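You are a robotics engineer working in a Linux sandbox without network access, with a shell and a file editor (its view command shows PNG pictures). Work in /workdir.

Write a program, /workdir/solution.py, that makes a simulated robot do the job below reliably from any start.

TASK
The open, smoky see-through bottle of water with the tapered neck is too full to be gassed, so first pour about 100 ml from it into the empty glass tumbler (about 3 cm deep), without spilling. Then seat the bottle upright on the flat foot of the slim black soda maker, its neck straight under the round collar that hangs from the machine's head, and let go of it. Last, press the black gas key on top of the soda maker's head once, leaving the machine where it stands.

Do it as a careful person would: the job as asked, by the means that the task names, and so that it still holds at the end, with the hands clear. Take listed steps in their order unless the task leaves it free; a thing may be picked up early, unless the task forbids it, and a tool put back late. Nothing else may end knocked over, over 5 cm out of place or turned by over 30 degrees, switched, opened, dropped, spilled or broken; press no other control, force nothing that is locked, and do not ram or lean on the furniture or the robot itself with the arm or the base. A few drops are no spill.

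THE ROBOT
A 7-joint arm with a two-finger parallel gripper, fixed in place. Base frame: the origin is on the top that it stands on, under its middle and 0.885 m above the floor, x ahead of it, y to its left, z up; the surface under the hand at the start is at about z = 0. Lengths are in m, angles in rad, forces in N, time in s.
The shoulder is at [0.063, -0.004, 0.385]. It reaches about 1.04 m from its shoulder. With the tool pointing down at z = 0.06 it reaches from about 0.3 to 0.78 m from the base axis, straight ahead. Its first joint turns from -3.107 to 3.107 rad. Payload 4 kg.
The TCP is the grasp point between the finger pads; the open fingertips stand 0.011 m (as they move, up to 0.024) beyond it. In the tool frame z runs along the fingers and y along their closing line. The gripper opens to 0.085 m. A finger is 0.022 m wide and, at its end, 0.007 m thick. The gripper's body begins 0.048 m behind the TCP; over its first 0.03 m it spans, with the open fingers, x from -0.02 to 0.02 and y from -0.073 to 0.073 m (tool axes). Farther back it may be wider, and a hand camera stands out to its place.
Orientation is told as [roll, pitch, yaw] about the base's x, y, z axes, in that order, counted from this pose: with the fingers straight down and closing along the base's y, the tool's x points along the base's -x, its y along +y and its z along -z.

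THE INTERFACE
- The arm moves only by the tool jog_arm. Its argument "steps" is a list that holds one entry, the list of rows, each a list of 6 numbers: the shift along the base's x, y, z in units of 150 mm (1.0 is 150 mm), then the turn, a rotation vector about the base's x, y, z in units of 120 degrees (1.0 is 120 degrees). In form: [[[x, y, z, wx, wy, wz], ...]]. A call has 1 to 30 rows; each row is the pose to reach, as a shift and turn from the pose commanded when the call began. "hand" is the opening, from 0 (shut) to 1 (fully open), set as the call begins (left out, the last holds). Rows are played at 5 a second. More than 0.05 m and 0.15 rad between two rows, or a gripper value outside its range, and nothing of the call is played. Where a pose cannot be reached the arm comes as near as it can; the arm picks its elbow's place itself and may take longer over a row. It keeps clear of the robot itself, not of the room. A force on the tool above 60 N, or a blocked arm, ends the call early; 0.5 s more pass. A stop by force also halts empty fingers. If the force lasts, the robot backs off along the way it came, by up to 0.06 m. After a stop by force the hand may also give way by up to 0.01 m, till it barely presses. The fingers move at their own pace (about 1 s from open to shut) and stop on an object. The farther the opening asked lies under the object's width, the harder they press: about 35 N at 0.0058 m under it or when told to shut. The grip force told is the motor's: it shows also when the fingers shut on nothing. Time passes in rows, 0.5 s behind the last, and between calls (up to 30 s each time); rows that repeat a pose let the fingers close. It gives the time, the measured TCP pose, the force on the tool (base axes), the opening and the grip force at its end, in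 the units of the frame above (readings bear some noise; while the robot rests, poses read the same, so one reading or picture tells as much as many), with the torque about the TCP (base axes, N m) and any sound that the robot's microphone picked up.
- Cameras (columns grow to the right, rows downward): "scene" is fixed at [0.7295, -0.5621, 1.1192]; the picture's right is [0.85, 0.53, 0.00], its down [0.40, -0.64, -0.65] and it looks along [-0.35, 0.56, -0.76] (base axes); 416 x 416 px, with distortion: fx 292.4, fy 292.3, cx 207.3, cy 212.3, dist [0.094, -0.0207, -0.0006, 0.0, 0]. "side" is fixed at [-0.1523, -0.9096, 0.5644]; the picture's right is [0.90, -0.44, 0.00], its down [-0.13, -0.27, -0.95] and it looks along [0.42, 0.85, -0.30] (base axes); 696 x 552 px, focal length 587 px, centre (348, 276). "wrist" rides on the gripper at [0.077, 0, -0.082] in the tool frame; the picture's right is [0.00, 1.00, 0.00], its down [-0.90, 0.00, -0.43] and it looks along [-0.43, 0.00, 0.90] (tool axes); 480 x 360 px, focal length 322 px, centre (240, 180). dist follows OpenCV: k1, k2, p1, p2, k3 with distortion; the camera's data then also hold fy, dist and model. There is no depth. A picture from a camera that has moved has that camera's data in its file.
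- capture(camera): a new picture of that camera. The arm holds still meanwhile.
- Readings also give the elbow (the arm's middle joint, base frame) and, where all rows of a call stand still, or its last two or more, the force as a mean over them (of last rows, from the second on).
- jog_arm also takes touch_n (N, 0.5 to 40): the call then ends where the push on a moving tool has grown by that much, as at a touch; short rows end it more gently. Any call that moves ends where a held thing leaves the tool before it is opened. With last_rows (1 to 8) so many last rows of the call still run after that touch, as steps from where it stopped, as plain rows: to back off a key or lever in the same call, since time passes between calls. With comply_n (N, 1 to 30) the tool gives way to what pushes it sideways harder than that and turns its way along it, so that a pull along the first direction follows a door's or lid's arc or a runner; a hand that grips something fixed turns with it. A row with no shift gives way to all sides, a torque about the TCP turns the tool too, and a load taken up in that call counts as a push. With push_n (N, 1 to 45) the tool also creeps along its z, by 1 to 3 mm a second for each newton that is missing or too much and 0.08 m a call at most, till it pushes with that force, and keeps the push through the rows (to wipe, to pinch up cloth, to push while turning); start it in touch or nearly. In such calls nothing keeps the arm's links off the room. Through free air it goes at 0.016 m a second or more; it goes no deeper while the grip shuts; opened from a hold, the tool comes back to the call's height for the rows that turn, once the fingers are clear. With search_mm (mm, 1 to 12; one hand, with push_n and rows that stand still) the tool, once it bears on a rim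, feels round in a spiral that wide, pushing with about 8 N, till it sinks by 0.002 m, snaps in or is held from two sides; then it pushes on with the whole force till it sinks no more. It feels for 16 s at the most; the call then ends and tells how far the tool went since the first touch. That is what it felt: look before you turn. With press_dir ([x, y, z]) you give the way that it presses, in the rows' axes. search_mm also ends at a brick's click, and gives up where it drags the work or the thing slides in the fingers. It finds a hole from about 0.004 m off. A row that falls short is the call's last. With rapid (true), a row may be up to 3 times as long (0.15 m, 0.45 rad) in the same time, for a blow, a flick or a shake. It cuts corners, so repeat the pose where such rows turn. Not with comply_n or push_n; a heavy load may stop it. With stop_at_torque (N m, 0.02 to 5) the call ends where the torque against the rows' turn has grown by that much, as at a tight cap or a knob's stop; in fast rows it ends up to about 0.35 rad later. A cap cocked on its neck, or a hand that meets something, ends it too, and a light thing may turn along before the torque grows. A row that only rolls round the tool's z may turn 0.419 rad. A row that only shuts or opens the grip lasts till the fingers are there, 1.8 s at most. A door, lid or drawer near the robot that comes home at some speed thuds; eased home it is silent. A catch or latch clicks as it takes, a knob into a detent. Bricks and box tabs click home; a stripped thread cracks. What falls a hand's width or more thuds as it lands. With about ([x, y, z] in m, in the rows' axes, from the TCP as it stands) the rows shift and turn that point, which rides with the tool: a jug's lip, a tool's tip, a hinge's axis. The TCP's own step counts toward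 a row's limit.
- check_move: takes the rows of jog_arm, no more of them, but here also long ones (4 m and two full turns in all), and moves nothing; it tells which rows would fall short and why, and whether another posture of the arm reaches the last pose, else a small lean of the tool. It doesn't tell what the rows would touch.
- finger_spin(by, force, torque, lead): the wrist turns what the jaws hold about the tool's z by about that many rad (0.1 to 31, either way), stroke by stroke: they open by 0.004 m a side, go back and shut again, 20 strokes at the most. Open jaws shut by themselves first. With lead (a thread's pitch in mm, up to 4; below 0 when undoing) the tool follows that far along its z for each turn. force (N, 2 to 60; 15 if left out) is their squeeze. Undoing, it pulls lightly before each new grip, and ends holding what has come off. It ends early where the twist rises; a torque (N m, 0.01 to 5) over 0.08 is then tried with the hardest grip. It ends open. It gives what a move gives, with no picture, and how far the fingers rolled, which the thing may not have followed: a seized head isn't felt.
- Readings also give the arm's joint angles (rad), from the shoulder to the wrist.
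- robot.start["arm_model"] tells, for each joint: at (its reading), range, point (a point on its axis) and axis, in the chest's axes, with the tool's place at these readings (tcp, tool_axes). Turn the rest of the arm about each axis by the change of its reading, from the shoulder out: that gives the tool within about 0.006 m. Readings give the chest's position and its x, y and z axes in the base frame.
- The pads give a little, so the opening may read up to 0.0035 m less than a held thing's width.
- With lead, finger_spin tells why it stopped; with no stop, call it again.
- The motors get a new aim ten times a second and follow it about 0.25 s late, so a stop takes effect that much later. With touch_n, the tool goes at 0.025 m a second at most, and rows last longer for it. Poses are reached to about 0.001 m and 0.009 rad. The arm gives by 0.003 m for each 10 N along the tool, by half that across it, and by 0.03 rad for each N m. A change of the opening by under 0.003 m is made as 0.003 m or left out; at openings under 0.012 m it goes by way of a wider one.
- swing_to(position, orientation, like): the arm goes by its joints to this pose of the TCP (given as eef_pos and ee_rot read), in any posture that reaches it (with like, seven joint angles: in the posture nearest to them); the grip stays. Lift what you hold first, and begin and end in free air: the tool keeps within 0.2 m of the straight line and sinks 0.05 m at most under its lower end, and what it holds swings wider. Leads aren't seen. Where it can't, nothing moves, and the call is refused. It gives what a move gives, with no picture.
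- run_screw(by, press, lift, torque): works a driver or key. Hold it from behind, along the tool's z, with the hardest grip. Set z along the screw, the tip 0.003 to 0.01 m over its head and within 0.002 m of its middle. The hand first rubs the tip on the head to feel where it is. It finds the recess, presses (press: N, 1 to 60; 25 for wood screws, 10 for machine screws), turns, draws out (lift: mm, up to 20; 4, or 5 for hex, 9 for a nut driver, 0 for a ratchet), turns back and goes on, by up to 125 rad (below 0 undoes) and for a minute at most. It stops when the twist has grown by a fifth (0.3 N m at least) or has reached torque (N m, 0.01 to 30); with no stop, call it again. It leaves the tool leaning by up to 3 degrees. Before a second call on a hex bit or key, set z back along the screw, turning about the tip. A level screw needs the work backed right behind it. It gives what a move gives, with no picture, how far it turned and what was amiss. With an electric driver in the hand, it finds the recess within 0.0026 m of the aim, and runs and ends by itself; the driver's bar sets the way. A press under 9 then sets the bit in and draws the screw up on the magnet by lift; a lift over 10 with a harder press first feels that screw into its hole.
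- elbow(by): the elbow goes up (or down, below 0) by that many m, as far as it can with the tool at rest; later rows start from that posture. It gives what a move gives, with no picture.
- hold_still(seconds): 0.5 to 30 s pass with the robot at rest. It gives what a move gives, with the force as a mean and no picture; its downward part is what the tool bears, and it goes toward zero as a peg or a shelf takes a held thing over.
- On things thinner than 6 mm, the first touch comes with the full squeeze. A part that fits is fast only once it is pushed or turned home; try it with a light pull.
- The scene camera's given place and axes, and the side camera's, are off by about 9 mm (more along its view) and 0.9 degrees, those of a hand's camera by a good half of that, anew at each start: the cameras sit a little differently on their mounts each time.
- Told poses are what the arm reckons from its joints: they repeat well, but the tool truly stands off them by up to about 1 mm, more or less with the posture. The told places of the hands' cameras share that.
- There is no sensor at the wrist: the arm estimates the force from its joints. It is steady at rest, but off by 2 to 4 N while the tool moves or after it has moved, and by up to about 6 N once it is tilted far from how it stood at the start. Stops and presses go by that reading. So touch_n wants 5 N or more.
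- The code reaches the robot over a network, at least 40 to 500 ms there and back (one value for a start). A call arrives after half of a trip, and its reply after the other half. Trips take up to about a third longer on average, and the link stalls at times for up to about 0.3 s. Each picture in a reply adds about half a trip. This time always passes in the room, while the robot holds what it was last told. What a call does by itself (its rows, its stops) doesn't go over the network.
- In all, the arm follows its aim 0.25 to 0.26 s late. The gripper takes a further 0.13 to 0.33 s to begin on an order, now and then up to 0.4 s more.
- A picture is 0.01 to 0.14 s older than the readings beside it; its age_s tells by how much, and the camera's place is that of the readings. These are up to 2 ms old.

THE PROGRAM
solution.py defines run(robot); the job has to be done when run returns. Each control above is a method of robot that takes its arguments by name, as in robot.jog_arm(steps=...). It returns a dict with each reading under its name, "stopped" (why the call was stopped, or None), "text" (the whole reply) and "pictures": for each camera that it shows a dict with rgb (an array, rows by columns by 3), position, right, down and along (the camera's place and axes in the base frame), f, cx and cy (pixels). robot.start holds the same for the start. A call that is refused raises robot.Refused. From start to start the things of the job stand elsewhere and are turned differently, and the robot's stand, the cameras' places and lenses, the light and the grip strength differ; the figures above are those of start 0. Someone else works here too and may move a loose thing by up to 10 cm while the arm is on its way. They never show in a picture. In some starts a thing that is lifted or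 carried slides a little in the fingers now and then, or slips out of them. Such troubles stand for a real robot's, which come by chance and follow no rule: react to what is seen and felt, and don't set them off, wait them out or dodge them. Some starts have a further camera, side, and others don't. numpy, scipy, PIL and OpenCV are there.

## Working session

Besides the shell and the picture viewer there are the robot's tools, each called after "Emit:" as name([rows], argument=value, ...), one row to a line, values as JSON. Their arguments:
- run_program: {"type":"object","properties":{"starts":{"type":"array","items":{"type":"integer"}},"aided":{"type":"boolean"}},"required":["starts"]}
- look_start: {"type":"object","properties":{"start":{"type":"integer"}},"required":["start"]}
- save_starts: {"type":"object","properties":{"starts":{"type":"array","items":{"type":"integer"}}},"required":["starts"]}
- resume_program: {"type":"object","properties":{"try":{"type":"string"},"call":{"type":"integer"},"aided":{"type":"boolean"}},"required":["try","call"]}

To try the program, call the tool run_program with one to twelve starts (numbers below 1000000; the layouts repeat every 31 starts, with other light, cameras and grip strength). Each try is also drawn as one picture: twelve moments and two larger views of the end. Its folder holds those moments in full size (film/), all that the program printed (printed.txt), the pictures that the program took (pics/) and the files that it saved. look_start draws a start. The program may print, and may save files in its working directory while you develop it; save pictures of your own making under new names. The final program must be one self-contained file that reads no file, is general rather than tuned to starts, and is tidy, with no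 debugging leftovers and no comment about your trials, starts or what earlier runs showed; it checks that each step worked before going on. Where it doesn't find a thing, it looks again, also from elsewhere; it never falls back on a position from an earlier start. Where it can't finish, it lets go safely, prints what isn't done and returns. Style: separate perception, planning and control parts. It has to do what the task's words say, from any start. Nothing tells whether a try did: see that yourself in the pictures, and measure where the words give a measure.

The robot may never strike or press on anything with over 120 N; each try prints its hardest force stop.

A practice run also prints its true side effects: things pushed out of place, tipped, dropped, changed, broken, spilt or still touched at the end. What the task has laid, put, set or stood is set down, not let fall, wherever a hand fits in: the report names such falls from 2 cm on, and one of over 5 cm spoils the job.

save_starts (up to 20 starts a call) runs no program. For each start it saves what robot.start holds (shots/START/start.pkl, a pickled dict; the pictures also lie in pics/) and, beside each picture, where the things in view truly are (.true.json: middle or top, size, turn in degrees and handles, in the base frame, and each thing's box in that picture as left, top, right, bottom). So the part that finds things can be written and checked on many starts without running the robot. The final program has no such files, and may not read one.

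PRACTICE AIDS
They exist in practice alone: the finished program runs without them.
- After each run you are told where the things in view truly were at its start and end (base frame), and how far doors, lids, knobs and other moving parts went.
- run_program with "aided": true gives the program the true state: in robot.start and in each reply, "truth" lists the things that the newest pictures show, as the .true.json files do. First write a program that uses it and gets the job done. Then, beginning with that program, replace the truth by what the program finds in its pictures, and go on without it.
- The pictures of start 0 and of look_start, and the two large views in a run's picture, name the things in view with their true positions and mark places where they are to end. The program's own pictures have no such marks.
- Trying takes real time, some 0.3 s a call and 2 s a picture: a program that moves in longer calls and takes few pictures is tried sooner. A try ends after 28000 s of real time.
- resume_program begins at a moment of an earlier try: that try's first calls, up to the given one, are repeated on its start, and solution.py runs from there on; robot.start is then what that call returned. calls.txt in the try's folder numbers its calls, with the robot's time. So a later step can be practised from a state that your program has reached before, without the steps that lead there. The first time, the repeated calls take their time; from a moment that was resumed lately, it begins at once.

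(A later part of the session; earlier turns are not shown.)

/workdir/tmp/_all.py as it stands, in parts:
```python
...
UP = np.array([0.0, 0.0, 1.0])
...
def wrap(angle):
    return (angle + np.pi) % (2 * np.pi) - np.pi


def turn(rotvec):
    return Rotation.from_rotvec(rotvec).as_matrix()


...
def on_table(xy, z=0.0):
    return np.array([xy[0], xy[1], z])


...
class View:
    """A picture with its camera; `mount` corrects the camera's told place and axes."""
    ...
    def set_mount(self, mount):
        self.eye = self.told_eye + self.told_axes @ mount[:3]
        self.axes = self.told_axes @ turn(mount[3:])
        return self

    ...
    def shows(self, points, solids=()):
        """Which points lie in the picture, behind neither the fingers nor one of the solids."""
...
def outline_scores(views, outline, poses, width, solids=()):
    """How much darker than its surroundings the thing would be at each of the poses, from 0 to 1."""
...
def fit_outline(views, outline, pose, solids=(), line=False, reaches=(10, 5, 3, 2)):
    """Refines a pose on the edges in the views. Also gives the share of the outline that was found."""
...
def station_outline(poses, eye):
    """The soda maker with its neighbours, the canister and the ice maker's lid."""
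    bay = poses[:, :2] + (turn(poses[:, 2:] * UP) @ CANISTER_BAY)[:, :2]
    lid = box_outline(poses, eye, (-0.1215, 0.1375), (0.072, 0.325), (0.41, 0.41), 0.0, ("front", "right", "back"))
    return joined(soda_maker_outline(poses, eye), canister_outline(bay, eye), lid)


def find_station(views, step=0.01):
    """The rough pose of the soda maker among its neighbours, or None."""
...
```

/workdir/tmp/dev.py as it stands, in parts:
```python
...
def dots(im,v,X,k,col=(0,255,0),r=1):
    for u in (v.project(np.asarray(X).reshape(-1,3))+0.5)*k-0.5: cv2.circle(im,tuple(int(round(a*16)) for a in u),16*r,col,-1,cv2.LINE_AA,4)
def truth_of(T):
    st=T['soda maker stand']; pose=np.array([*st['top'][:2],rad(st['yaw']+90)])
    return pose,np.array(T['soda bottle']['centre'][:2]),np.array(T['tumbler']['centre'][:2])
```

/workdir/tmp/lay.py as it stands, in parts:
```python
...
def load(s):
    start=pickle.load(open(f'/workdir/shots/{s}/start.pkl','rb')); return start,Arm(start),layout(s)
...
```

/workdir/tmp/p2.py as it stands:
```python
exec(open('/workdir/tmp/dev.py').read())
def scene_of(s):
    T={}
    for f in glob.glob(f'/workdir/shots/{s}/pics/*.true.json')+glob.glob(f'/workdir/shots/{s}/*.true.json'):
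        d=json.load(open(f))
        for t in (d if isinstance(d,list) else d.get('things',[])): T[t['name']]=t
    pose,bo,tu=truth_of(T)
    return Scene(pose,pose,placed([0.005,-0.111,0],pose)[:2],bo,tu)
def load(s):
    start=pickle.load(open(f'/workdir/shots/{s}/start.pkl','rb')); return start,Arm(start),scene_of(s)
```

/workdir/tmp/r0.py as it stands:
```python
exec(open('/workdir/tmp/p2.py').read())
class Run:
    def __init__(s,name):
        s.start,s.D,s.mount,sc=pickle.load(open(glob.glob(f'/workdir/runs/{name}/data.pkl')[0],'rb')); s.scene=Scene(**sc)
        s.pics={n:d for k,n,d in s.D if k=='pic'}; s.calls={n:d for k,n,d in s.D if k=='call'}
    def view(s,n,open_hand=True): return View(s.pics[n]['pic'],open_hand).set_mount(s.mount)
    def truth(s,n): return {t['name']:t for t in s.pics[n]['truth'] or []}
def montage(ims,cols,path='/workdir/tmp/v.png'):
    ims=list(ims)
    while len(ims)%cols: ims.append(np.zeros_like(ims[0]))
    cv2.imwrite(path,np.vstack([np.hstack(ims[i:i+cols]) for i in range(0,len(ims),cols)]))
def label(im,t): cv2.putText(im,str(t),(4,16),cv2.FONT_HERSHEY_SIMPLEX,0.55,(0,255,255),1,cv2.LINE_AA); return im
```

```bash
cd /workdir && grep -n "find_station\|station_outline\|calibrate_mount" runs/023_start85/log.txt | cut -c1-200; cat > tmp/s1.py <<'E'
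exec(open('/workdir/tmp/r0.py').read())
import re,os
os.makedirs('/workdir/tmp/ss',exist_ok=True)
for d in sorted(glob.glob('/workdir/runs/01[1-9]*')+glob.glob('/workdir/runs/02[2-9]*')):
    name=os.path.basename(d)
    if not os.path.exists(d+'/data.pkl'): continue
    R=Run(name); L=open(d+'/log.txt').read().split('\n'); ns=[]; sh=None; est=None; close=[]; n=None; found=[]
    for line in L:
        m=re.search(r'#(\d+) picture',line)
        if m:
            n=int(m.group(1))
            if est is None: ns.append(n)
        m=re.search(r'station_outline.*, ([0-9.]+)\)',line)
        if m and est is None: sh=float(m.group(1))
        m=re.search(r'< find_station.*= (\[.*\])',line)
        if m and est is None: est=np.array(eval(m.group(1)))
        m=re.search(r'< fit_outline soda_maker_outline \[[^\]]*\] += \((\[.*\]), ([0-9.]+)\)',line)
        if m and not close: close=[n,np.array(eval(m.group(1))),float(m.group(2))]
    T={}
    for k in sorted(R.pics): T.update(R.truth(k))
    if est is None or 'soda maker stand' not in T: print(name,'-'); continue
    pose=truth_of(T)[0]; f=lambda p: np.r_[(on_table(p-pose)@turn(pose[2]*UP))[:2]*1000,np.degrees(wrap(p[2]-pose[2]))].round(1)
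    print(name,int(name.split('start')[1])%31,len(ns),f(est),'%.2f'%sh,'| close',*((f(close[1]),'%.2f'%close[2]) if close else ()))
    keep=lambda n:{k:R.pics[n]['pic'][k] for k in ('rgb','position','right','down','along','f','cx','cy')}
    pickle.dump(dict(name=name,pose=pose,est=est,mount=R.mount,pics=[keep(n) for n in ns],close=close and keep(close[0])),open(f'/workdir/tmp/ss/{name}.pkl','wb'))
E
python tmp/s1.py
```

```text
19:  24.4            < calibrate_mount None  = [-0.0011, 0.0006, -0.0153, 0.0018, -0.0089, 0.0007] cpu 3.9
20:  24.4          < fit_outline station_outline reaches=(4, 3, 2) = ([0.7667, -0.0609, 0.0939], 0.4974) cpu 0.4
21:  24.4        < find_station   = [0.7667, -0.0609, 0.0939] cpu 1.3
011_start1 1 6 [ 0.3 -0.7  0.2] 0.46 | close [ 1.9 -0.5  0.3] 0.90
011_start2 2 6 [ 0.7 -0.7  0.1] 0.95 | close [ 0.7 -0.6 -0.1] 0.81
011_start3 3 6 [0.9 0.6 0.1] 0.86 | close [0.6 0.3 0.9] 0.98
011_start5 5 6 [ 2.1 -0.1  0.2] 0.94 | close [2.4 0.4 0.1] 0.82
011_start8 8 6 [1.2 0.4 0.3] 0.82 | close [0.3 1.3 0.8] 0.92
011_start9 9 6 [2.1 0.4 0.1] 0.94 | close [1.4 0.6 0.6] 1.00
012_start10 10 6 [ 0.1 -1.3  0.2] 0.74 | close [ 1.8 -1.2 -0.1] 0.82
012_start11 11 6 [-0.3 -0.5  0.5] 0.97 | close [ 0.2 -0.8  0.3] 0.92
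012_start12 12 6 [-0.1 -1.8  0.4] 0.79 | close [-0.4 -1.3 -0.5] 0.81
012_start4 4 6 [0.4 0.6 0.6] 0.59 | close [2.3 1.7 0.3] 0.92
012_start6 6 6 [ 1.5 -0.2  0.2] 0.81 | close [-0.4 -0.1 -0.1] 0.83
012_start7 7 6 [ 1.9 -0.5  0. ] 0.85 | close [ 1.7 -0.3 -0. ] 0.82
013_start13 13 6 [ 0.2 -1.1  0.6] 0.95 | close [ 1.   1.1 -0.4] 0.81
013_start14 14 6 [-0.4 -1.5  0.3] 0.83 | close [-1.  -1.1  0.1] 0.96
013_start15 15 6 [-0.  -1.4  0.3] 0.54 | close [ 0.  -1.1  0.4] 0.98
013_start17 17 6 [0.4 0.1 0.3] 0.79 | close [-1.3  0.4  0.9] 0.98
013_start18 18 6 [ 2.1 -0.1  0. ] 0.79 | close [ 1.1 -0.8  0.8] 0.96
013_start19 19 6 [ 0.9 -0.5  0.4] 0.77 | close [ 2.   0.5 -0.3] 0.84
014_start31 0 6 [ 1.6 -2.4  0.5] 0.55 | close
014_start34 3 6 [ 0.6  0.1 -0.2] 0.81 | close [-0.4  0.2 -0.4] 0.79
014_start39 8 6 [ 2.3 -1.1  0.1] 0.82 | close [-0.2 -0.1  0.7] 0.98
014_start40 9 6 [1.5 0.6 0.2] 0.95 | close [0.4 0.7 0.3] 0.79
014_start42 11 6 [ 0.3 -0.3  0.5] 0.96 | close [-0.1 -0.   0.1] 0.98
014_start44 13 6 [-0.1  0.2  0.5] 0.98 | close [0.7 0.2 0.1] 0.81
015_start31 0 6 [ 1.6 -2.3  0.5] 0.54 | close [ 0.7 -0.6  0.2] 0.81
015_start32 1 6 [ 0.8 -1.   0.4] 0.62 | close [ 2.1 -0.4 -0.3] 0.85
015_start33 2 6 [ 1.6 -0.9  0.6] 0.96 | close [ 1.3 -0.1  0.2] 0.81
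015_start35 4 6 [ 1.3 -0.8  0.2] 0.53 | close [ 0.3 -0.4 -0.4] 0.81
015_start36 5 6 [-0.5  0.5 -0. ] 0.93 | close [-1.4  0.1  0.3] 0.79
015_start37 6 6 [ 0.8 -0.6  0.2] 0.81 | close [-0.4 -0.5  0.1] 0.79
016_start31 0 6 [ 1.4 -2.5  0.5] 0.55 | close [ 1.4 -0.6  0.5] 0.90
016_start33 2 6 [ 1.5 -0.9  0.6] 0.95 | close [ 1.2 -0.2 -0.1] 0.85
016_start35 4 6 [ 0.9 -0.9  0.3] 0.56 | close [ 1.1 -0.6 -0. ] 0.81
016_start36 5 6 [0.3 0.7 0. ] 0.94 | close [-0.1  0.3  0. ] 0.84
016_start38 7 6 [-0.7 -1.4  0.6] 0.82 | close [-0.3 -1.6  0.1] 0.82
016_start41 10 6 [ 1.1 -0.1  0.3] 0.75 | close [-0.1 -0.6  0. ] 0.84
016_start43 12 6 [ 1.4 -1.   0.6] 0.80 | close [ 0.2 -0.8 -0.1] 0.83
016_start45 14 6 [ 2.7 -0.4  0.2] 0.81 | close [ 1.8 -0.5  0. ] 0.83
017_start46 15 6 [-0.3 -0.8  0.3] 0.50 | close [ 0.1 -1.  -0.1] 0.81
017_start47 16 6 [ 0.3 -1.3  0.6] 0.94 | close [ 1.5 -0.7 -0. ] 0.80
017_start48 17 6 [ 1.  -2.7  0.2] 0.78 | close [-0.4 -1.6  0.1] 0.81
017_start49 18 6 [-0.1  0.3  0.6] 0.79 | close [-1.   0.3  0. ] 0.82
017_start50 19 6 [-0.1 -1.4  0.4] 0.74 | close [-0.7 -0.5  0.1] 1.00
018_start47 16 6 [ 0.5 -1.3  0.4] 0.95 | close [ 0.4 -0.6 -0.1] 0.82
018_start50 19 6 [ 0.  -1.4  0.4] 0.74 | close [ 0.4 -0.3  0.1] 1.00
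018_start62 0 6 [ 0.4 -1.3  0.4] 0.58 | close [-1.2 -0.6  0.5] 1.00
018_start69 7 6 [ 0.6 -1.  -0.1] 0.85 | close [-0.6 -0.1  0.7] 0.98
019_start63 1 6 [-0.6  0.1  0.3] 0.54 | close [1.3 1.5 0.2] 0.82
019_start64 2 6 [0.2 0.1 0.5] 0.96 | close [0.1 0.5 0.1] 0.81
019_start65 3 6 [ 1.1 -0.9 -0.2] 0.86 | close [-0.  -0.3  0.5] 0.89
019_start67 5 6 [1.3 0.7 0.1] 0.96 | close [0.8 1.1 0.2] 0.82
019_start70 8 6 [2.2 1.1 0.2] 0.80 | close [ 1.4  1.6 -0.1] 0.82
019_start71 9 6 [1.3 0.8 0. ] 0.95 | close [-0.3  1.2 -0.1] 0.81
019_start72 10 6 [ 0.1 -0.8  0.3] 0.74 | close [-0.1 -1.1 -0.1] 0.82
019_start73 11 6 [0.6 2.1 0.7] 0.94 | close [0.4 4.9 0.8] 0.89
019_start75 13 6 [0.8 0.3 0.7] 0.97 | close [1.  1.6 0.6] 0.90
019_start76 14 6 [ 1.  -1.1  0.1] 0.83 | close [ 0.8 -1.6 -0.1] 0.82
022_start101 8 6 [ 1.3 -0.1  0.1] 0.76 | close [ 0.8 -1.6 -0.4] 0.79
022_start103 10 6 [ 2.2 -2.1  0.4] 0.74 | close [ 1.6 -1.1  0.1] 0.83
022_start52 21 12 [ 1.2 -1.3  0.5] 0.56 | close [ 1.5 -0.8  0.1] 0.81
022_start53 22 6 [-7.4  3.2  0.8] 0.90 | close
022_start54 23 6 [-0.1 -2.   0.7] 0.71 | close [ 1.2 -0.7  0.8] 0.87
022_start55 24 12 [2.5 0.4 0.1] 0.82 | close [1.8 0.1 0.7] 0.81
023_start132 8 6 [1.4 0.8 0.4] 0.79 | close [0.7 1.7 0.5] 0.92
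023_start134 10 6 [2.4 0.8 0.1] 0.78 | close [0.9 1.1 0.3] 0.82
023_start83 21 12 [0.  0.4 0.5] 0.59 | close [0.1 0.1 0.9] 0.90
023_start84 22 6 [0.8 0.  0.3] 0.89 | close [0.5 0.2 0.5] 0.80
023_start85 23 6 [-8.3  1.1  5.4] 0.50 | close [0.6 0.5 0.2] 0.81
023_start86 24 12 [2.  1.4 0.6] 0.83 | close [1.  1.1 0.2] 0.81
```

```bash
cd /workdir && cat > tmp/s2.py <<'E'
exec(open('/workdir/tmp/r0.py').read())
o=pickle.load(open(f'/workdir/tmp/ss/{sys.argv[1]}.pkl','rb')); V=[View(p).set_mount(o['mount']) for p in o['pics']]; ims=[]
for v in V:
    im=up(v,1.5,0.6); n=0
    for pose,col in ((o['pose'],(0,255,0)),(o['est'],(0,0,255))):
        P,_,u=(x[0] for x in station_outline(pose[None],v.eye)); u=u&v.shows(P); n+=u.sum()
        if u.any(): dots(im,v,P[u],1.5,col)
    if n: ims.append(im)
montage(ims,2)
for pose in (o['pose'],o['est']): print([outline_scores(V,station_outline,pose[None],w)[0].round(3) for w in (0.012,0.005,0.003)],fit_outline(V,station_outline,pose,reaches=(4,3,2)))
E
python tmp/s2.py 023_start85
```

```text
[np.float64(0.395), np.float64(0.455), np.float64(0.435)] (array([ 0.7759, -0.0602,  0.0143]), np.float64(0.7282051282051282))
[np.float64(0.467), np.float64(0.407), np.float64(0.328)] (array([ 0.7672, -0.0608,  0.0889]), np.float64(0.533678756476684))
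```

View /workdir/tmp/v.png

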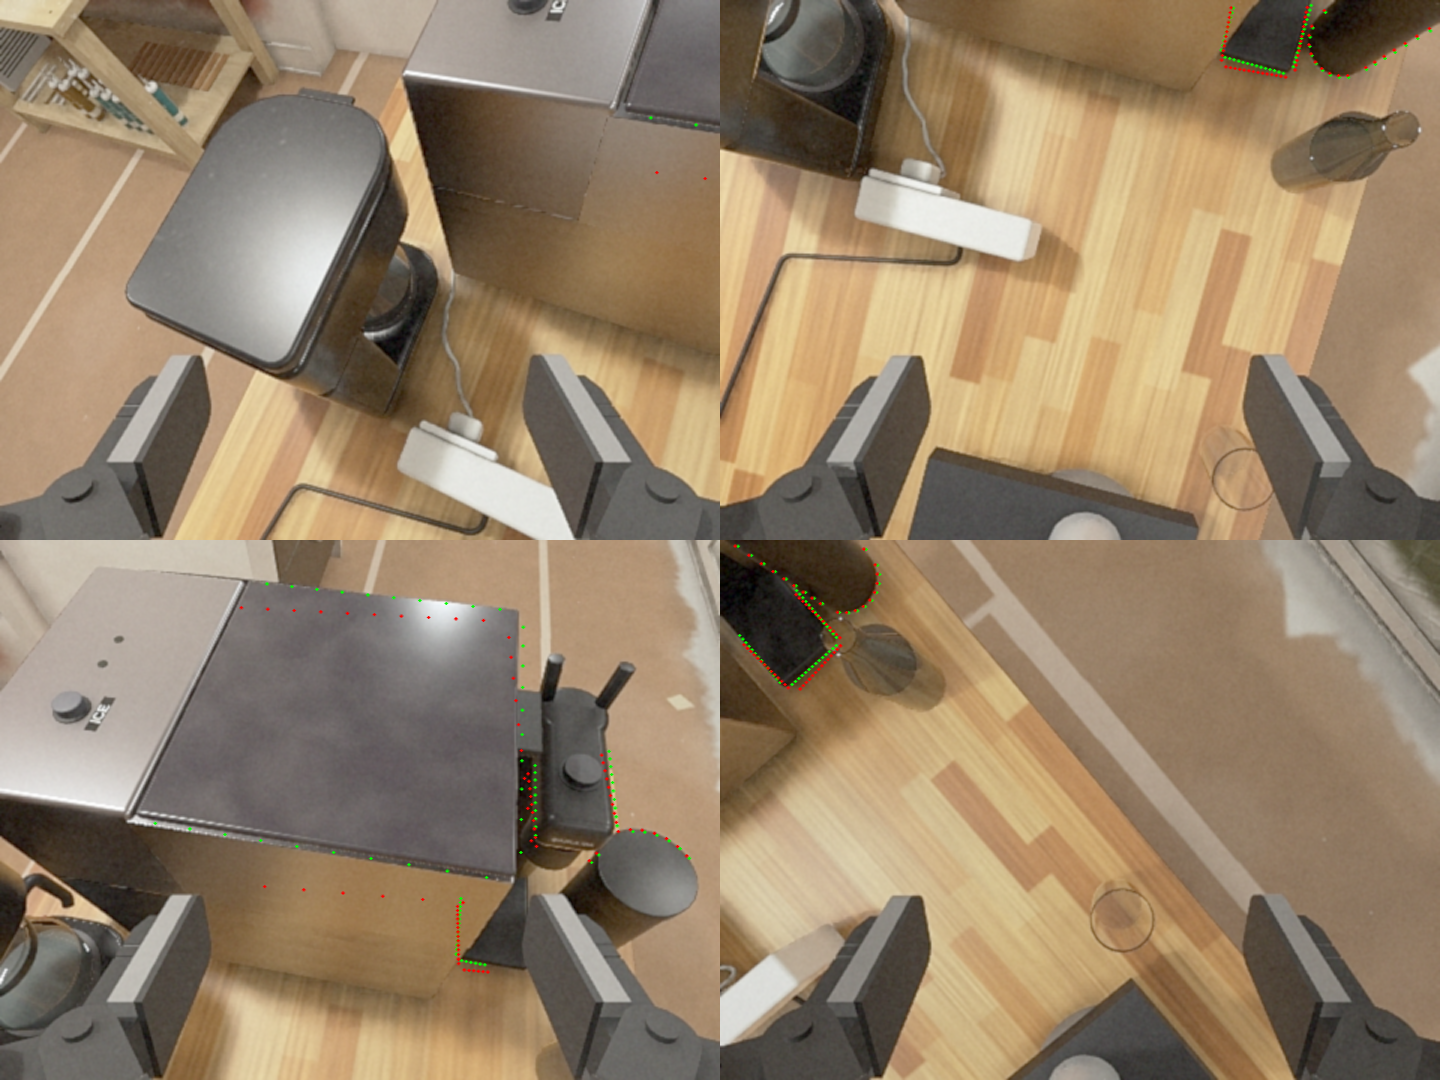

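```bash
cd /workdir && wc -l src/*.py && cat src/c_see3.py && cat src/f_look.py
```

```text
   67 src/a_head.py
  124 src/b_shapes.py
  304 src/c_see.py
  160 src/c_see2.py
  107 src/c_see3.py
  533 src/d_plan.py
   80 src/e_motion.py
  200 src/f_look.py
  389 src/g_job.py
 1964 total
# Finding the things anywhere on the table.

# Level patches of the drinks station, as (height, x span, y span, weight): dark tops weigh
# more than zero, and the free room about them, through which the table or floor shows, less.
STATION_PATCHES = [(0.41, (-0.11, 0.13), (0.085, 0.31), 2.0), (0.41, (-0.2, -0.15), (0.0, 0.3), -0.5),
                   (0.41, (0.16, 0.2), (0.08, 0.45), -1.0), (0.41, (-0.1, 0.1), (-0.22, -0.16), -0.5),
                   (0.34, (-0.02, 0.11), (-0.02, 0.02), 1.0), (0.34, (-0.33, -0.13), (0.49, 0.64), 1.0),
                   (0.22, (-0.025, 0.035), (-0.14, -0.08), 1.0), (0.22, (-0.03, 0.08), (-0.2, -0.175), -0.7),
                   (0.0, (-0.05, 0.0), (-0.035, 0.035), 1.0), (0.0, (-0.03, 0.04), (-0.14, -0.08), 1.0),
                   (0.0, (-0.3, -0.1), (-0.18, 0.04), -1.5)]
CANISTER_BAY = (0.005, -0.111, 0.0)


def darkness_maps(views, z, step):
    """Per view, how dark a level plane looks, from -1 (like the table) to 1; NaN where unseen."""
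    grid, bright = table_grid(step, z), np.percentile([view.rgb[..., 0] for view in views], 80)
    return np.array([np.where(view.shows(grid), sample(np.clip((0.5 - view.rgb[..., 0] / bright) / 0.15, -1, 1),
                                                       view.project(grid)), np.nan) for view in views])


def station_outline(poses, eye):
    """The soda maker with its neighbours, the canister and the ice maker's lid."""
    bay = poses[:, :2] + (turn(poses[:, 2:] * UP) @ CANISTER_BAY)[:, :2]
    lid = box_outline(poses, eye, (-0.1215, 0.1375), (0.072, 0.325), (0.41, 0.41), 0.0, ("front", "right", "back"))
    return joined(soda_maker_outline(poses, eye), canister_outline(bay, eye), lid)


def find_station(views, step=0.01):
    """The rough pose of the soda maker among its neighbours, or None."""
    layers, margin = {}, 80
    for z in {patch[0] for patch in STATION_PATCHES}:
        maps = darkness_maps(views, z, step)
        layers[z] = np.pad(np.float32(np.nansum(maps, 0) / (np.isfinite(maps).sum(0) + 0.3)), margin)
    grid, peaks = table_grid(step), []
    rows, columns = grid.shape[:2]
    for yaw in np.arange(-np.pi, np.pi, rad(4)):
        score = np.zeros((rows, columns), np.float32)
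        for z, x, y, weight in STATION_PATCHES:
            probes = list(itertools.product(np.linspace(*x, 3), np.linspace(*y, 4), [0.0]))
            for dx, dy, _ in np.rint(placed(probes, (0.0, 0.0, yaw)) / step).astype(int) + margin:
                score += weight / len(probes) * layers[z][dy:dy + rows, dx:dx + columns]
        peaks.append((score.max(), *grid.reshape(-1, 3)[score.argmax(), :2], yaw))
    fits = []
    while peaks and len(fits) < 4:
        pose = np.array(max(peaks)[1:])
        peaks = [peak for peak in peaks if abs(wrap(peak[3] - pose[2])) > 0.15]
        for width, spread in ((0.012, [0.012, 0.012, 0.04]), (0.005, [0.004, 0.004, 0.013])):
            poses = pose + np.array(list(itertools.product(range(-3, 4), repeat=3))) * spread
            scores = outline_scores(views, station_outline, poses, width)
            pose = poses[np.argmax(scores)]
        fits.append((scores.max(), *pose))
    score, *pose = max(fits)
    return fit_outline(views, station_outline, pose, reaches=(4, 3, 2))[0] if score > 0.33 else None


def search_near(views, outline, pose, solids, distance):
    """The best fit of a dark thing within that distance of a pose, and the share of its outline found."""
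    shifts = np.arange(-distance, distance + 0.001, 0.007)
    poses = pose + np.array(list(itertools.product(*[shifts, shifts, rad(np.arange(-20, 21, 5))][:len(pose)])))
    poses = poses[np.argsort(-outline_scores(views, outline, poses, 0.007))[:30]]
    return fit_outline(views, outline, poses[np.argmax(outline_scores(views, outline, poses, 0.007, solids))], solids)


def open_places(grid, solids, radius):
    """Where on the table a thing of this radius can stand within the arm's reach."""
    spots = grid * [1, 1, 0] + 0.01 * UP
    return (distance_to(list(solids) + STAND_SOLIDS, spots) > radius) & (np.linalg.norm(spots, axis=-1) < 0.9)


def best_places(places, scores, least, count=3):
    """The places with the highest scores that lie well apart."""
    chosen = []
    for k in np.argsort(-scores)[:2000]:
        if scores[k] > least and all(np.linalg.norm(places[k] - other) > 0.05 for other in chosen):
            chosen.append(places[k])
    return chosen[:count]


def bottle_candidates(views, solids, step=0.006):
    """Likely places of the bottle, the best first."""
    grid = table_grid(step)
    maps = np.concatenate([darkness_maps(views, z, step) for z in (0.03, 0.1)])
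    dark = (np.nansum(maps, 0) > -0.4 * np.isfinite(maps).sum(0)) & open_places(grid, solids, BODY_RADIUS - 0.008)
    places = grid[dark][:, :2]
    if not len(places):
        return []
    return best_places(places, outline_scores(views, bottle_outline, places, 0.007), 0.2)


def tumbler_candidates(views, solids, step=0.002):
    """Likely places of the tumbler, whose rim is a thin dark ring, the best first."""
    grid = table_grid(step, TUMBLER_HEIGHT - 0.001)
    offsets = np.rint(heading(rad(np.arange(0, 360, 7.5)))[:, :2] * RIM_RADIUS / step).astype(int).reshape(6, -1, 2)
    ridge, count = np.zeros(grid.shape[:2], np.float32), np.zeros(grid.shape[:2], np.float32)
    for view in views:
        size = 2 * int(1.0 / max(view.eye[2] - TUMBLER_HEIGHT, 0.2)) + 3
        closed = cv2.morphologyEx(view.grey, cv2.MORPH_CLOSE, np.ones((size, size)))
        shown = view.shows(grid) & (np.linalg.norm(grid - view.eye, axis=2) < 0.85)
        ridge += shown * sample(np.minimum((1 - view.grey / closed) / 0.25, 1), view.project(grid))
        count += shown
    ridge = ridge / np.maximum(count, 1)
    ridge = cv2.dilate(ridge, np.ones((2, 2))) - blur(ridge, 4)
    sectors = np.sort([np.mean([np.roll(ridge, (-dy, -dx), (0, 1)) for dx, dy in sector], 0) for sector in offsets], 0)
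    free = open_places(grid, solids, TUMBLER_RADIUS - 0.008)
    return best_places(grid[free][:, :2], sectors[:5].mean(0)[free], 0.12)


# ---------------------------------------------------------------------------
# Control: looking
# ---------------------------------------------------------------------------

# Rounds of high views, as (azimuth, pitch, roll) of the tool in degrees.
SURVEYS = [[(65, 68, 0), (65, 33, 0), (38, 40, 20), (15, 68, 0), (10, 33, 0), (-40, 68, 0)],
           [(-85, 60, 0), (-35, 35, 0), (-10, 55, -25), (40, 68, 0), (50, 50, -25), (100, 55, 0)],
           [(135, 55, 0), (100, 30, 0), (25, 50, 0), (-70, 35, 0), (-130, 55, 0)]]
ALL_ROUND = rad(np.arange(-180.0, 180.0, 15.0))


class Looker:
    """Moves the open hand's camera about and keeps the scene up to date."""

    def __init__(self, driver, rng):
        self.driver, self.rng, self.scene = driver, rng, Scene()
        self.pictures, self.mount, self.rounds = [], None, 0
        self.overview, self.sightings, self.level = [], [], None
        self.tumbler_doubted, self.false_alarms = False, 0

    def view(self):
        self.pictures.append(self.driver.picture())
        return View(self.pictures[-1]).set_mount(self.mount)

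    def calibrate(self):
        self.mount = calibrate_mount(self.pictures[:12], self.mount)

    def survey(self):
        """Takes a new round of views from high over everything."""
        driver, pictures = self.driver, []
        space = Space(driver.arm, UNSEEN_SOLIDS if self.scene.station is None else self.scene.solids_but())
        for azimuth, pitch, roll in rad(SURVEYS[self.rounds % len(SURVEYS)]):
            out = np.array([0.0, 0.04, 0.08, 0.12])
            position = [0.06, 0.0, 0.56] + (0.66 - 0.27 * pitch + out)[:, None] * heading(azimuth)
            try:
                route, _ = route_to_any(space, driver.q, position, tool_axes(azimuth + 0 * out, pitch, roll),
                                        self.rng, 5 * out)
            except Trouble:
                continue
            driver.swing(route)
            pictures.append(driver.picture())
        self.rounds += 1
        self.pictures += pictures
        self.calibrate()
        self.overview = [View(picture).set_mount(self.mount) for picture in pictures]

    def look_at(self, name, outline, pose, height, azimuths, dips, distances, doubtful=()):
        """A view of a thing's supposed pose, from where little of its outline is hidden."""
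        driver = self.driver
        position, axes = camera_poses(on_table(pose, height), azimuths, rad(dips), distances)
        others, hidden = self.scene.solids_but(name) + STAND_SOLIDS + BASE_COLUMN, []
        for eye in position + axes @ CAMERA_PLACE:
            points = outline(pose[None], eye)[0][0]
            sight = eye + np.linspace(0.0, 0.98, 25)[:, None, None] * (points - eye)
            hidden.append((distance_to(others, sight) < 0.003).any(0).mean())
        space = Space(driver.arm, self.scene.solids_but() + list(doubtful))
        route, _ = route_to_any(space, driver.q, position, axes, self.rng,
                                5 * np.array(hidden) + self.rng.normal(0, 0.1, len(hidden)))
        driver.swing(route)
        return self.view()

    def find_all(self):
        views = []
        for _ in SURVEYS:
            self.survey()
            views += self.overview
            pose = find_station(views)
            if pose is not None:
                break
        else:
            raise Trouble("the soda maker was not found")
        self.scene = Scene(pose, pose, placed(CANISTER_BAY, pose)[:2])
        for find in (self.find_bottle, self.find_tumbler):
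            self.overview = views
            find()

    def _search(self, name, candidates, close_view, locate):
        """Looks closely at the likely places of a loose thing; first where it stood last, then all over."""
        last = getattr(self.scene, name)
        for attempt in range(4):
            if attempt == 0 and last is not None:
                places = [last]
            else:
                if attempt:
                    self.survey()
                places = candidates(self.overview, self.scene.solids_but(name) + unfit_ground(self.scene.station))
            for place in places:
                for _ in range(2):
                    setattr(self.scene, name, place)
                    try:
                        view = close_view(place)
                    except Trouble:
                        break
                    if locate(view):
                        return
                    seen = candidates([view], self.scene.solids_but(name) + unfit_ground(self.scene.station))
                    if not seen:
                        break
                    place = seen[0]
            setattr(self.scene, name, last)
        raise Trouble(f"the {name} was not found standing on the table")

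    def find_bottle(self):
        def close_view(place):
            return self.look_at("bottle", bottle_outline, place, 0.11, ALL_ROUND, (42, 52), (0.33, 0.38),
                                [post(place, 0.12, (0.0, 0.2))])
        self._search("bottle", bottle_candidates, close_view, self.locate_bottle)

    def find_tumbler(self):
        def close_view(place):
            return self.look_at("tumbler", tumbler_outline, place, 0.08, ALL_ROUND, (55, 68), (0.3, 0.36),
                                [post(self.scene.bottle, 0.1, (0.0, 0.2))])
        before = self.scene.tumbler
        self._search("tumbler", tumbler_candidates, close_view, self.locate_tumbler)
        if before is not None:
            self.false_alarms = self.false_alarms + 1 if np.linalg.norm(self.scene.tumbler - before) < 0.006 else 0
        self.tumbler_doubted = False

    def locate_bottle(self, view):
        """Refines the bottle's place in a close view. Tells whether it is there."""
        scene = self.scene
        view = view.relative_to(scene.ground(scene.bottle) * UP, np.eye(3))
        place = find_standing(view, scene.bottle, scene.solids_but("bottle", "tumbler", "maker"))
        if place is None:
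            return False
        sightings = self.sightings[-2:] + [(view, place)]
        level = water_level(sightings) or self.level
        if level is not None:
            scene.bottle, self.sightings, self.level = place, sightings, level
        return level is not None

    def locate_tumbler(self, view):
        """Refines the tumbler's place in a close view. Tells whether it is there."""
        place, share = fit_outline([view], tumbler_outline, self.scene.tumbler, self.scene.solids_but("tumbler"),
                                   line=True)
        if share < 0.55:
            return False
        self.scene.tumbler = place
        return True

    def check_tumbler(self, view, bottle_base, bottle_axes):
        """Notes a doubt if the view should show the tumbler beside the bottle, but doesn't."""
        near = np.linalg.norm(view.eye[:2] - self.scene.tumbler) < 0.35
        if near and self.false_alarms < 2:
            self.tumbler_doubted |= rim_missing(view, self.scene.tumbler, self.scene.solids_but("tumbler", "bottle"),
                                                bottle_base, bottle_axes)

    def maker_in_place(self, view):
        """Whether the soda maker's foot, with the bottle on it, shows where it was."""
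        scene = self.scene
        maker, share = fit_outline([view], soda_maker_outline, scene.maker, scene.solids_but("maker"),
                                   reaches=(6, 3, 2))
        return share > 0.5 and np.linalg.norm(maker[:2] - scene.maker[:2]) < 0.004

    def find_maker(self):
        """Refines the poses of the soda maker and the canister beside it in close views."""
        scene, views = self.scene, []
        for dips in ((40, 46, 52), (58, 64, 70), (35, 45, 55, 65)):
            try:
                views.append(self.look_at("maker", soda_maker_outline, scene.maker, 0.13,
                                          scene.maker[2] + rad(np.arange(0, 26, 5)), dips, (0.38, 0.44, 0.5)))
            except Trouble:
                continue
            maker, share = fit_outline(views, soda_maker_outline, scene.maker, scene.solids_but("maker"))
            if share < 0.55:
                maker, share = search_near(views, soda_maker_outline, scene.maker, scene.solids_but("maker"), 0.1)
            if share >= 0.55:
                break
        else:
            raise Trouble("the soda maker was not found from close by")
        scene.maker = maker
        for distance in (0.007, 0.11):
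            canister, share = search_near(views, canister_outline, scene.canister, scene.solids_but("canister"),
                                          distance)
            if share > 0.5:
                scene.canister = canister
                return

    def forget_water(self):
        self.sightings, self.level = [], None

    def held_view(self):
        return View(self.driver.picture(), open_hand=False).set_mount(self.mount)

    def held_shift(self, grip):
        """How the bottle has shifted from this grip, or None if it isn't seen. Checks the tumbler as well."""
        view, (base, axes) = self.held_view(), grip.frame(self.driver.tcp, self.driver.axes)
        shift, score = find_held(view.relative_to(base, axes), grip.height, self.level if axes[2, 2] > 0.99 else None)
        self.check_tumbler(view, base, axes)
        return shift if score > 0.38 else None

    def held_level(self, grip):
        """The water's level in the upright bottle in hand, to be compared within one hold; None if unclear."""
        view = self.held_view().relative_to(*grip.frame(self.driver.tcp, self.driver.axes))
        shift, _ = find_held(view, grip.height, None)
        if np.abs(shift[:3]).max() > 0.005:
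            return None
        return water_level([(view.relative_to(shift[2] * UP, np.eye(3)), shift[:2])], sides=(FAR,))
```

```bash
cd /workdir && cat tmp/s1.py tmp/s2.py && ls tmp/ss | wc -l && cat src/a_head.py src/b_shapes.py
```

```text
exec(open('/workdir/tmp/r0.py').read())
import re,os
os.makedirs('/workdir/tmp/ss',exist_ok=True)
for d in sorted(glob.glob('/workdir/runs/01[1-9]*')+glob.glob('/workdir/runs/02[2-9]*')):
    name=os.path.basename(d)
    if not os.path.exists(d+'/data.pkl'): continue
    R=Run(name); L=open(d+'/log.txt').read().split('\n'); ns=[]; sh=None; est=None; close=[]; n=None; found=[]
    for line in L:
        m=re.search(r'#(\d+) picture',line)
        if m:
            n=int(m.group(1))
            if est is None: ns.append(n)
        m=re.search(r'station_outline.*, ([0-9.]+)\)',line)
        if m and est is None: sh=float(m.group(1))
        m=re.search(r'< find_station.*= (\[.*\])',line)
        if m and est is None: est=np.array(eval(m.group(1)))
        m=re.search(r'< fit_outline soda_maker_outline \[[^\]]*\] += \((\[.*\]), ([0-9.]+)\)',line)
        if m and not close: close=[n,np.array(eval(m.group(1))),float(m.group(2))]
    T={}
    for k in sorted(R.pics): T.update(R.truth(k))
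    if est is None or 'soda maker stand' not in T: print(name,'-'); continue
    pose=truth_of(T)[0]; f=lambda p: np.r_[(on_table(p-pose)@turn(pose[2]*UP))[:2]*1000,np.degrees(wrap(p[2]-pose[2]))].round(1)
    print(name,int(name.split('start')[1])%31,len(ns),f(est),'%.2f'%sh,'| close',*((f(close[1]),'%.2f'%close[2]) if close else ()))
    keep=lambda n:{k:R.pics[n]['pic'][k] for k in ('rgb','position','right','down','along','f','cx','cy')}
    pickle.dump(dict(name=name,pose=pose,est=est,mount=R.mount,pics=[keep(n) for n in ns],close=close and keep(close[0])),open(f'/workdir/tmp/ss/{name}.pkl','wb'))
exec(open('/workdir/tmp/r0.py').read())
o=pickle.load(open(f'/workdir/tmp/ss/{sys.argv[1]}.pkl','rb')); V=[View(p).set_mount(o['mount']) for p in o['pics']]; ims=[]
for v in V:
    im=up(v,1.5,0.6); n=0
    for pose,col in ((o['pose'],(0,255,0)),(o['est'],(0,0,255))):
        P,_,u=(x[0] for x in station_outline(pose[None],v.eye)); u=u&v.shows(P); n+=u.sum()
        if u.any(): dots(im,v,P[u],1.5,col)
    if n: ims.append(im)
montage(ims,2)
for pose in (o['pose'],o['est']): print([outline_scores(V,station_outline,pose[None],w)[0].round(3) for w in (0.012,0.005,0.003)],fit_outline(V,station_outline,pose,reaches=(4,3,2)))
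69
"""Pour about 100 ml from the soda bottle into the tumbler, seat the bottle in
the soda maker and press its gas key.

Parts: shapes (sizes of the things), perception (pictures to places and water
level), planning (places to collision-free motions) and control (the job).
Lengths are in m, angles in rad, volumes in ml.
"""
import contextlib
import copy
import itertools
import warnings
from dataclasses import astuple, dataclass, field, replace

import cv2
import numpy as np
from scipy import ndimage
from scipy.optimize import brentq, least_squares
from scipy.spatial.transform import Rotation, Slerp

rad = np.radians
UP = np.array([0.0, 0.0, 1.0])
TOOL_DOWN = np.diag([-1.0, 1.0, -1.0])


class Trouble(Exception):
    """A step did not work out."""


def unit(v):
    return v / np.maximum(np.linalg.norm(v, axis=-1, keepdims=True), 1e-12)


def wrap(angle):
    return (angle + np.pi) % (2 * np.pi) - np.pi


def turn(rotvec):
    return Rotation.from_rotvec(rotvec).as_matrix()


def rotvec_of(matrix):
    return Rotation.from_matrix(matrix).as_rotvec()


def heading(azimuth):
    """Level unit vectors."""
    return np.stack([np.cos(azimuth), np.sin(azimuth), np.zeros_like(azimuth, float)], -1)


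def on_table(xy, z=0.0):
    return np.array([xy[0], xy[1], z])


def placed(points, pose):
    """Points of a thing's own frame in the base frame; pose is (x, y, yaw)."""
    return np.asarray(points, float) @ turn(pose[2] * UP).T + on_table(pose)


def tool_axes(azimuth, pitch, roll=0.0):
    """Tool axes with the fingers toward azimuth, pitched down, the camera on top at roll 0."""
    azimuth, pitch, roll = np.broadcast_arrays(azimuth, pitch, roll)
    ahead, c, s = heading(azimuth), np.cos(pitch)[..., None], np.sin(pitch)[..., None]
    z, top = c * ahead - s * UP, s * ahead + c * UP
    x = np.cos(roll)[..., None] * top + np.sin(roll)[..., None] * np.cross(z, top)
    return np.stack([x, np.cross(z, x), z], -1)


# ---------------------------------------------------------------------------
# Shapes
# ---------------------------------------------------------------------------

BOTTLE_HEIGHT, SHOULDER_HEIGHT = 0.222, 0.14
BODY_RADIUS, NECK_RADIUS, BOTTLE_WALL = 0.038, 0.0168, 0.002
BOTTLE_PROFILE = np.array([(0.0, BODY_RADIUS), (SHOULDER_HEIGHT, BODY_RADIUS), (0.19, NECK_RADIUS),
                           (BOTTLE_HEIGHT, NECK_RADIUS)])
TUMBLER_RADIUS, RIM_RADIUS, TUMBLER_HEIGHT = 0.04, 0.0386, 0.092
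CANISTER_RADIUS, CANISTER_HEIGHT = 0.048, 0.22

# The soda maker's frame: origin on the table under the collar, x into the machine.
FOOT_TOP, COLLAR_BOTTOM = 0.016, 0.248
KEY_TOP = np.array([0.025, 0.0, 0.345])


def bottle_radius(z):
    return np.interp(z, *BOTTLE_PROFILE.T)


def bottle_slope(z):
    return (bottle_radius(z + 1e-4) - bottle_radius(z - 1e-4)) / 2e-4


def block(x, y, z, pose=(0.0, 0.0, 0.0)):
    """A box by its spans in a thing's frame, as (x, y, yaw, half x, half y, rounding, bottom, top)."""
    middle = placed([np.mean(x), np.mean(y), 0.0], pose)
    return (*middle[:2], pose[2], np.ptp(x) / 2, np.ptp(y) / 2, 0.0, *z)


def post(xy, radius, z):
    """An upright cylinder, in the same form as a block."""
    return (xy[0], xy[1], 0.0, 0.0, 0.0, radius, *z)


def soda_maker_solids(pose):
    return [block((-0.06, 0.15), (-0.049, 0.049), (0.0, FOOT_TOP), pose),
            block((0.055, 0.15), (-0.058, 0.05), (0.0, 0.335), pose),
            block((0.095, 0.135), (-0.04, 0.04), (0.335, 0.38), pose),
            block((-0.03, 0.1), (-0.03, 0.03), (0.29, 0.335), pose),
            post(pose, 0.028, (COLLAR_BOTTOM, 0.29))]


def appliance_solids(pose):
    """The ice maker with its lid's tab, the coffee machine, and the socket block with its leads.

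    They make up one drinks station, whose frame is that of the soda maker's bay.
    """
    return [block((-0.12, 0.14), (0.072, 0.472), (0.0, 0.42), pose),
            block((-0.025, 0.045), (0.05, 0.072), (0.4, 0.415), pose),
            block((-0.355, -0.09), (0.47, 0.665), (0.0, 0.36), pose),
            block((-0.388, -0.336), (0.22, 0.425), (0.0, 0.122), pose),
            block((-0.336, -0.1), (0.34, 0.47), (0.0, 0.11), pose)]


def unfit_ground(pose):
    """Where the bottle must not come to stand: beyond the table's edges and on the station's cable."""
    spans = [((-3.0, 3.0), (-3.0, -0.2)), ((-3.0, 3.0), (0.55, 3.0)), ((-3.0, -1.13), (-3.0, 3.0)),
             ((0.33, 3.0), (-3.0, 3.0)), ((-0.45, -0.38), (0.32, 0.44)), ((-0.48, -0.44), (0.44, 0.55))]
    return [block(x, y, (-1.0, 0.05), pose) for x, y in spans]


def bottle_solids(xy):
    return [post(xy, bottle_radius(z), (0.0, top))
            for z, top in ((0.0, 0.155), (0.155, 0.172), (0.172, 0.19), (0.19, BOTTLE_HEIGHT))]


@dataclass
class Scene:
    """Where the things stand: the station and the soda maker by (x, y, yaw), the others by (x, y)."""
    station: np.ndarray = None
    maker: np.ndarray = None
    canister: np.ndarray = None
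    bottle: np.ndarray = None
    tumbler: np.ndarray = None

    def solids(self, *names):
        shapes = {"maker": soda_maker_solids, "bottle": bottle_solids,
                  "canister": lambda xy: [post(xy, CANISTER_RADIUS, (0.0, CANISTER_HEIGHT))],
                  "tumbler": lambda xy: [post(xy, TUMBLER_RADIUS, (0.0, TUMBLER_HEIGHT))]}
        return [solid for name in names if getattr(self, name) is not None
                for solid in shapes[name](getattr(self, name))]

    def ground(self, xy):
        """The height at which a thing stands at this place."""
        return FOOT_TOP if distance_to(self.solids("maker")[:1], on_table(xy, FOOT_TOP / 2)) < 0 else 0.0

    def solids_but(self, *names):
        others = [name for name in ("maker", "canister", "bottle", "tumbler") if name not in names]
        return self.solids(*others) + appliance_solids(self.station)


STAND_SOLIDS = [block((-0.087, 0.132), (-0.128, 0.222), (0.0, 0.1)),
                post((-0.048, 0.17), 0.03, (0.0, 0.8)),
                block((-0.145, -0.015), (0.13, 0.21), (0.785, 0.865))]
BASE_COLUMN = [post((0.06, 0.0), 0.05, (0.0, 0.31)), post((0.06, 0.0), 0.08, (0.31, 0.44))]
UNSEEN_SOLIDS = [block((0.2, 2.0), (-2.0, 2.0), (0.0, 0.43), (0.06, 0.0, k * np.pi / 2)) for k in range(4)]

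# Balls that cover the arm, as (share of the link's length, radius).
UPPER_ARM = [(0.3, 0.06), (0.45, 0.05), (0.6, 0.055), (0.75, 0.065), (0.88, 0.072), (1.0, 0.075)]
FOREARM = [(0.18, 0.068), (0.36, 0.056), (0.54, 0.048), (0.7, 0.052), (0.85, 0.058), (1.0, 0.06)]
FULL_OPENING = 0.085
SHUT_TIP = np.array([-0.009, 0.0, 0.023])
CAMERA_PLACE, CAMERA_DIP = np.array([0.077, 0.0, -0.082]), rad(25.5)


def hand_balls(opening):
    """Balls (x, y, z, radius) in the tool frame that cover the hand at this opening."""
    inward = (FULL_OPENING - opening) / 2
    forward = np.sqrt(0.0666 ** 2 - (0.055 - inward) ** 2) - 0.0375
    balls = [(0, 0, -0.26, 0.052), (0, 0, -0.22, 0.044), (0, 0, -0.185, 0.042), (0, 0, -0.15, 0.042),
             (0, 0, -0.115, 0.04), (0, 0.018, -0.07, 0.024), (0, -0.018, -0.07, 0.024),
             (0.055, 0.03, -0.155, 0.026), (0.055, -0.03, -0.155, 0.026),
             (0.052, 0, -0.115, 0.014), (0.082, 0, -0.094, 0.022),
             (-0.047, 0, -0.12, 0.022), (-0.047, 0, -0.097, 0.022)]
    for side in (-1, 1):
        balls += [(0, side * 0.056, -0.082, 0.016), (0, side * (0.06 - inward / 2), -0.06, 0.014)]
        for x in (-0.008, 0.008):
            balls += [(x, side * (0.0675 - inward), -0.04 + forward, 0.007),
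                      (x * 0.7, side * (0.048 - inward), -0.018 + forward, 0.008),
                      (x * 0.7, side * (0.046 - inward), 0.004 + forward, 0.008)]
    return np.array(balls, float)
```

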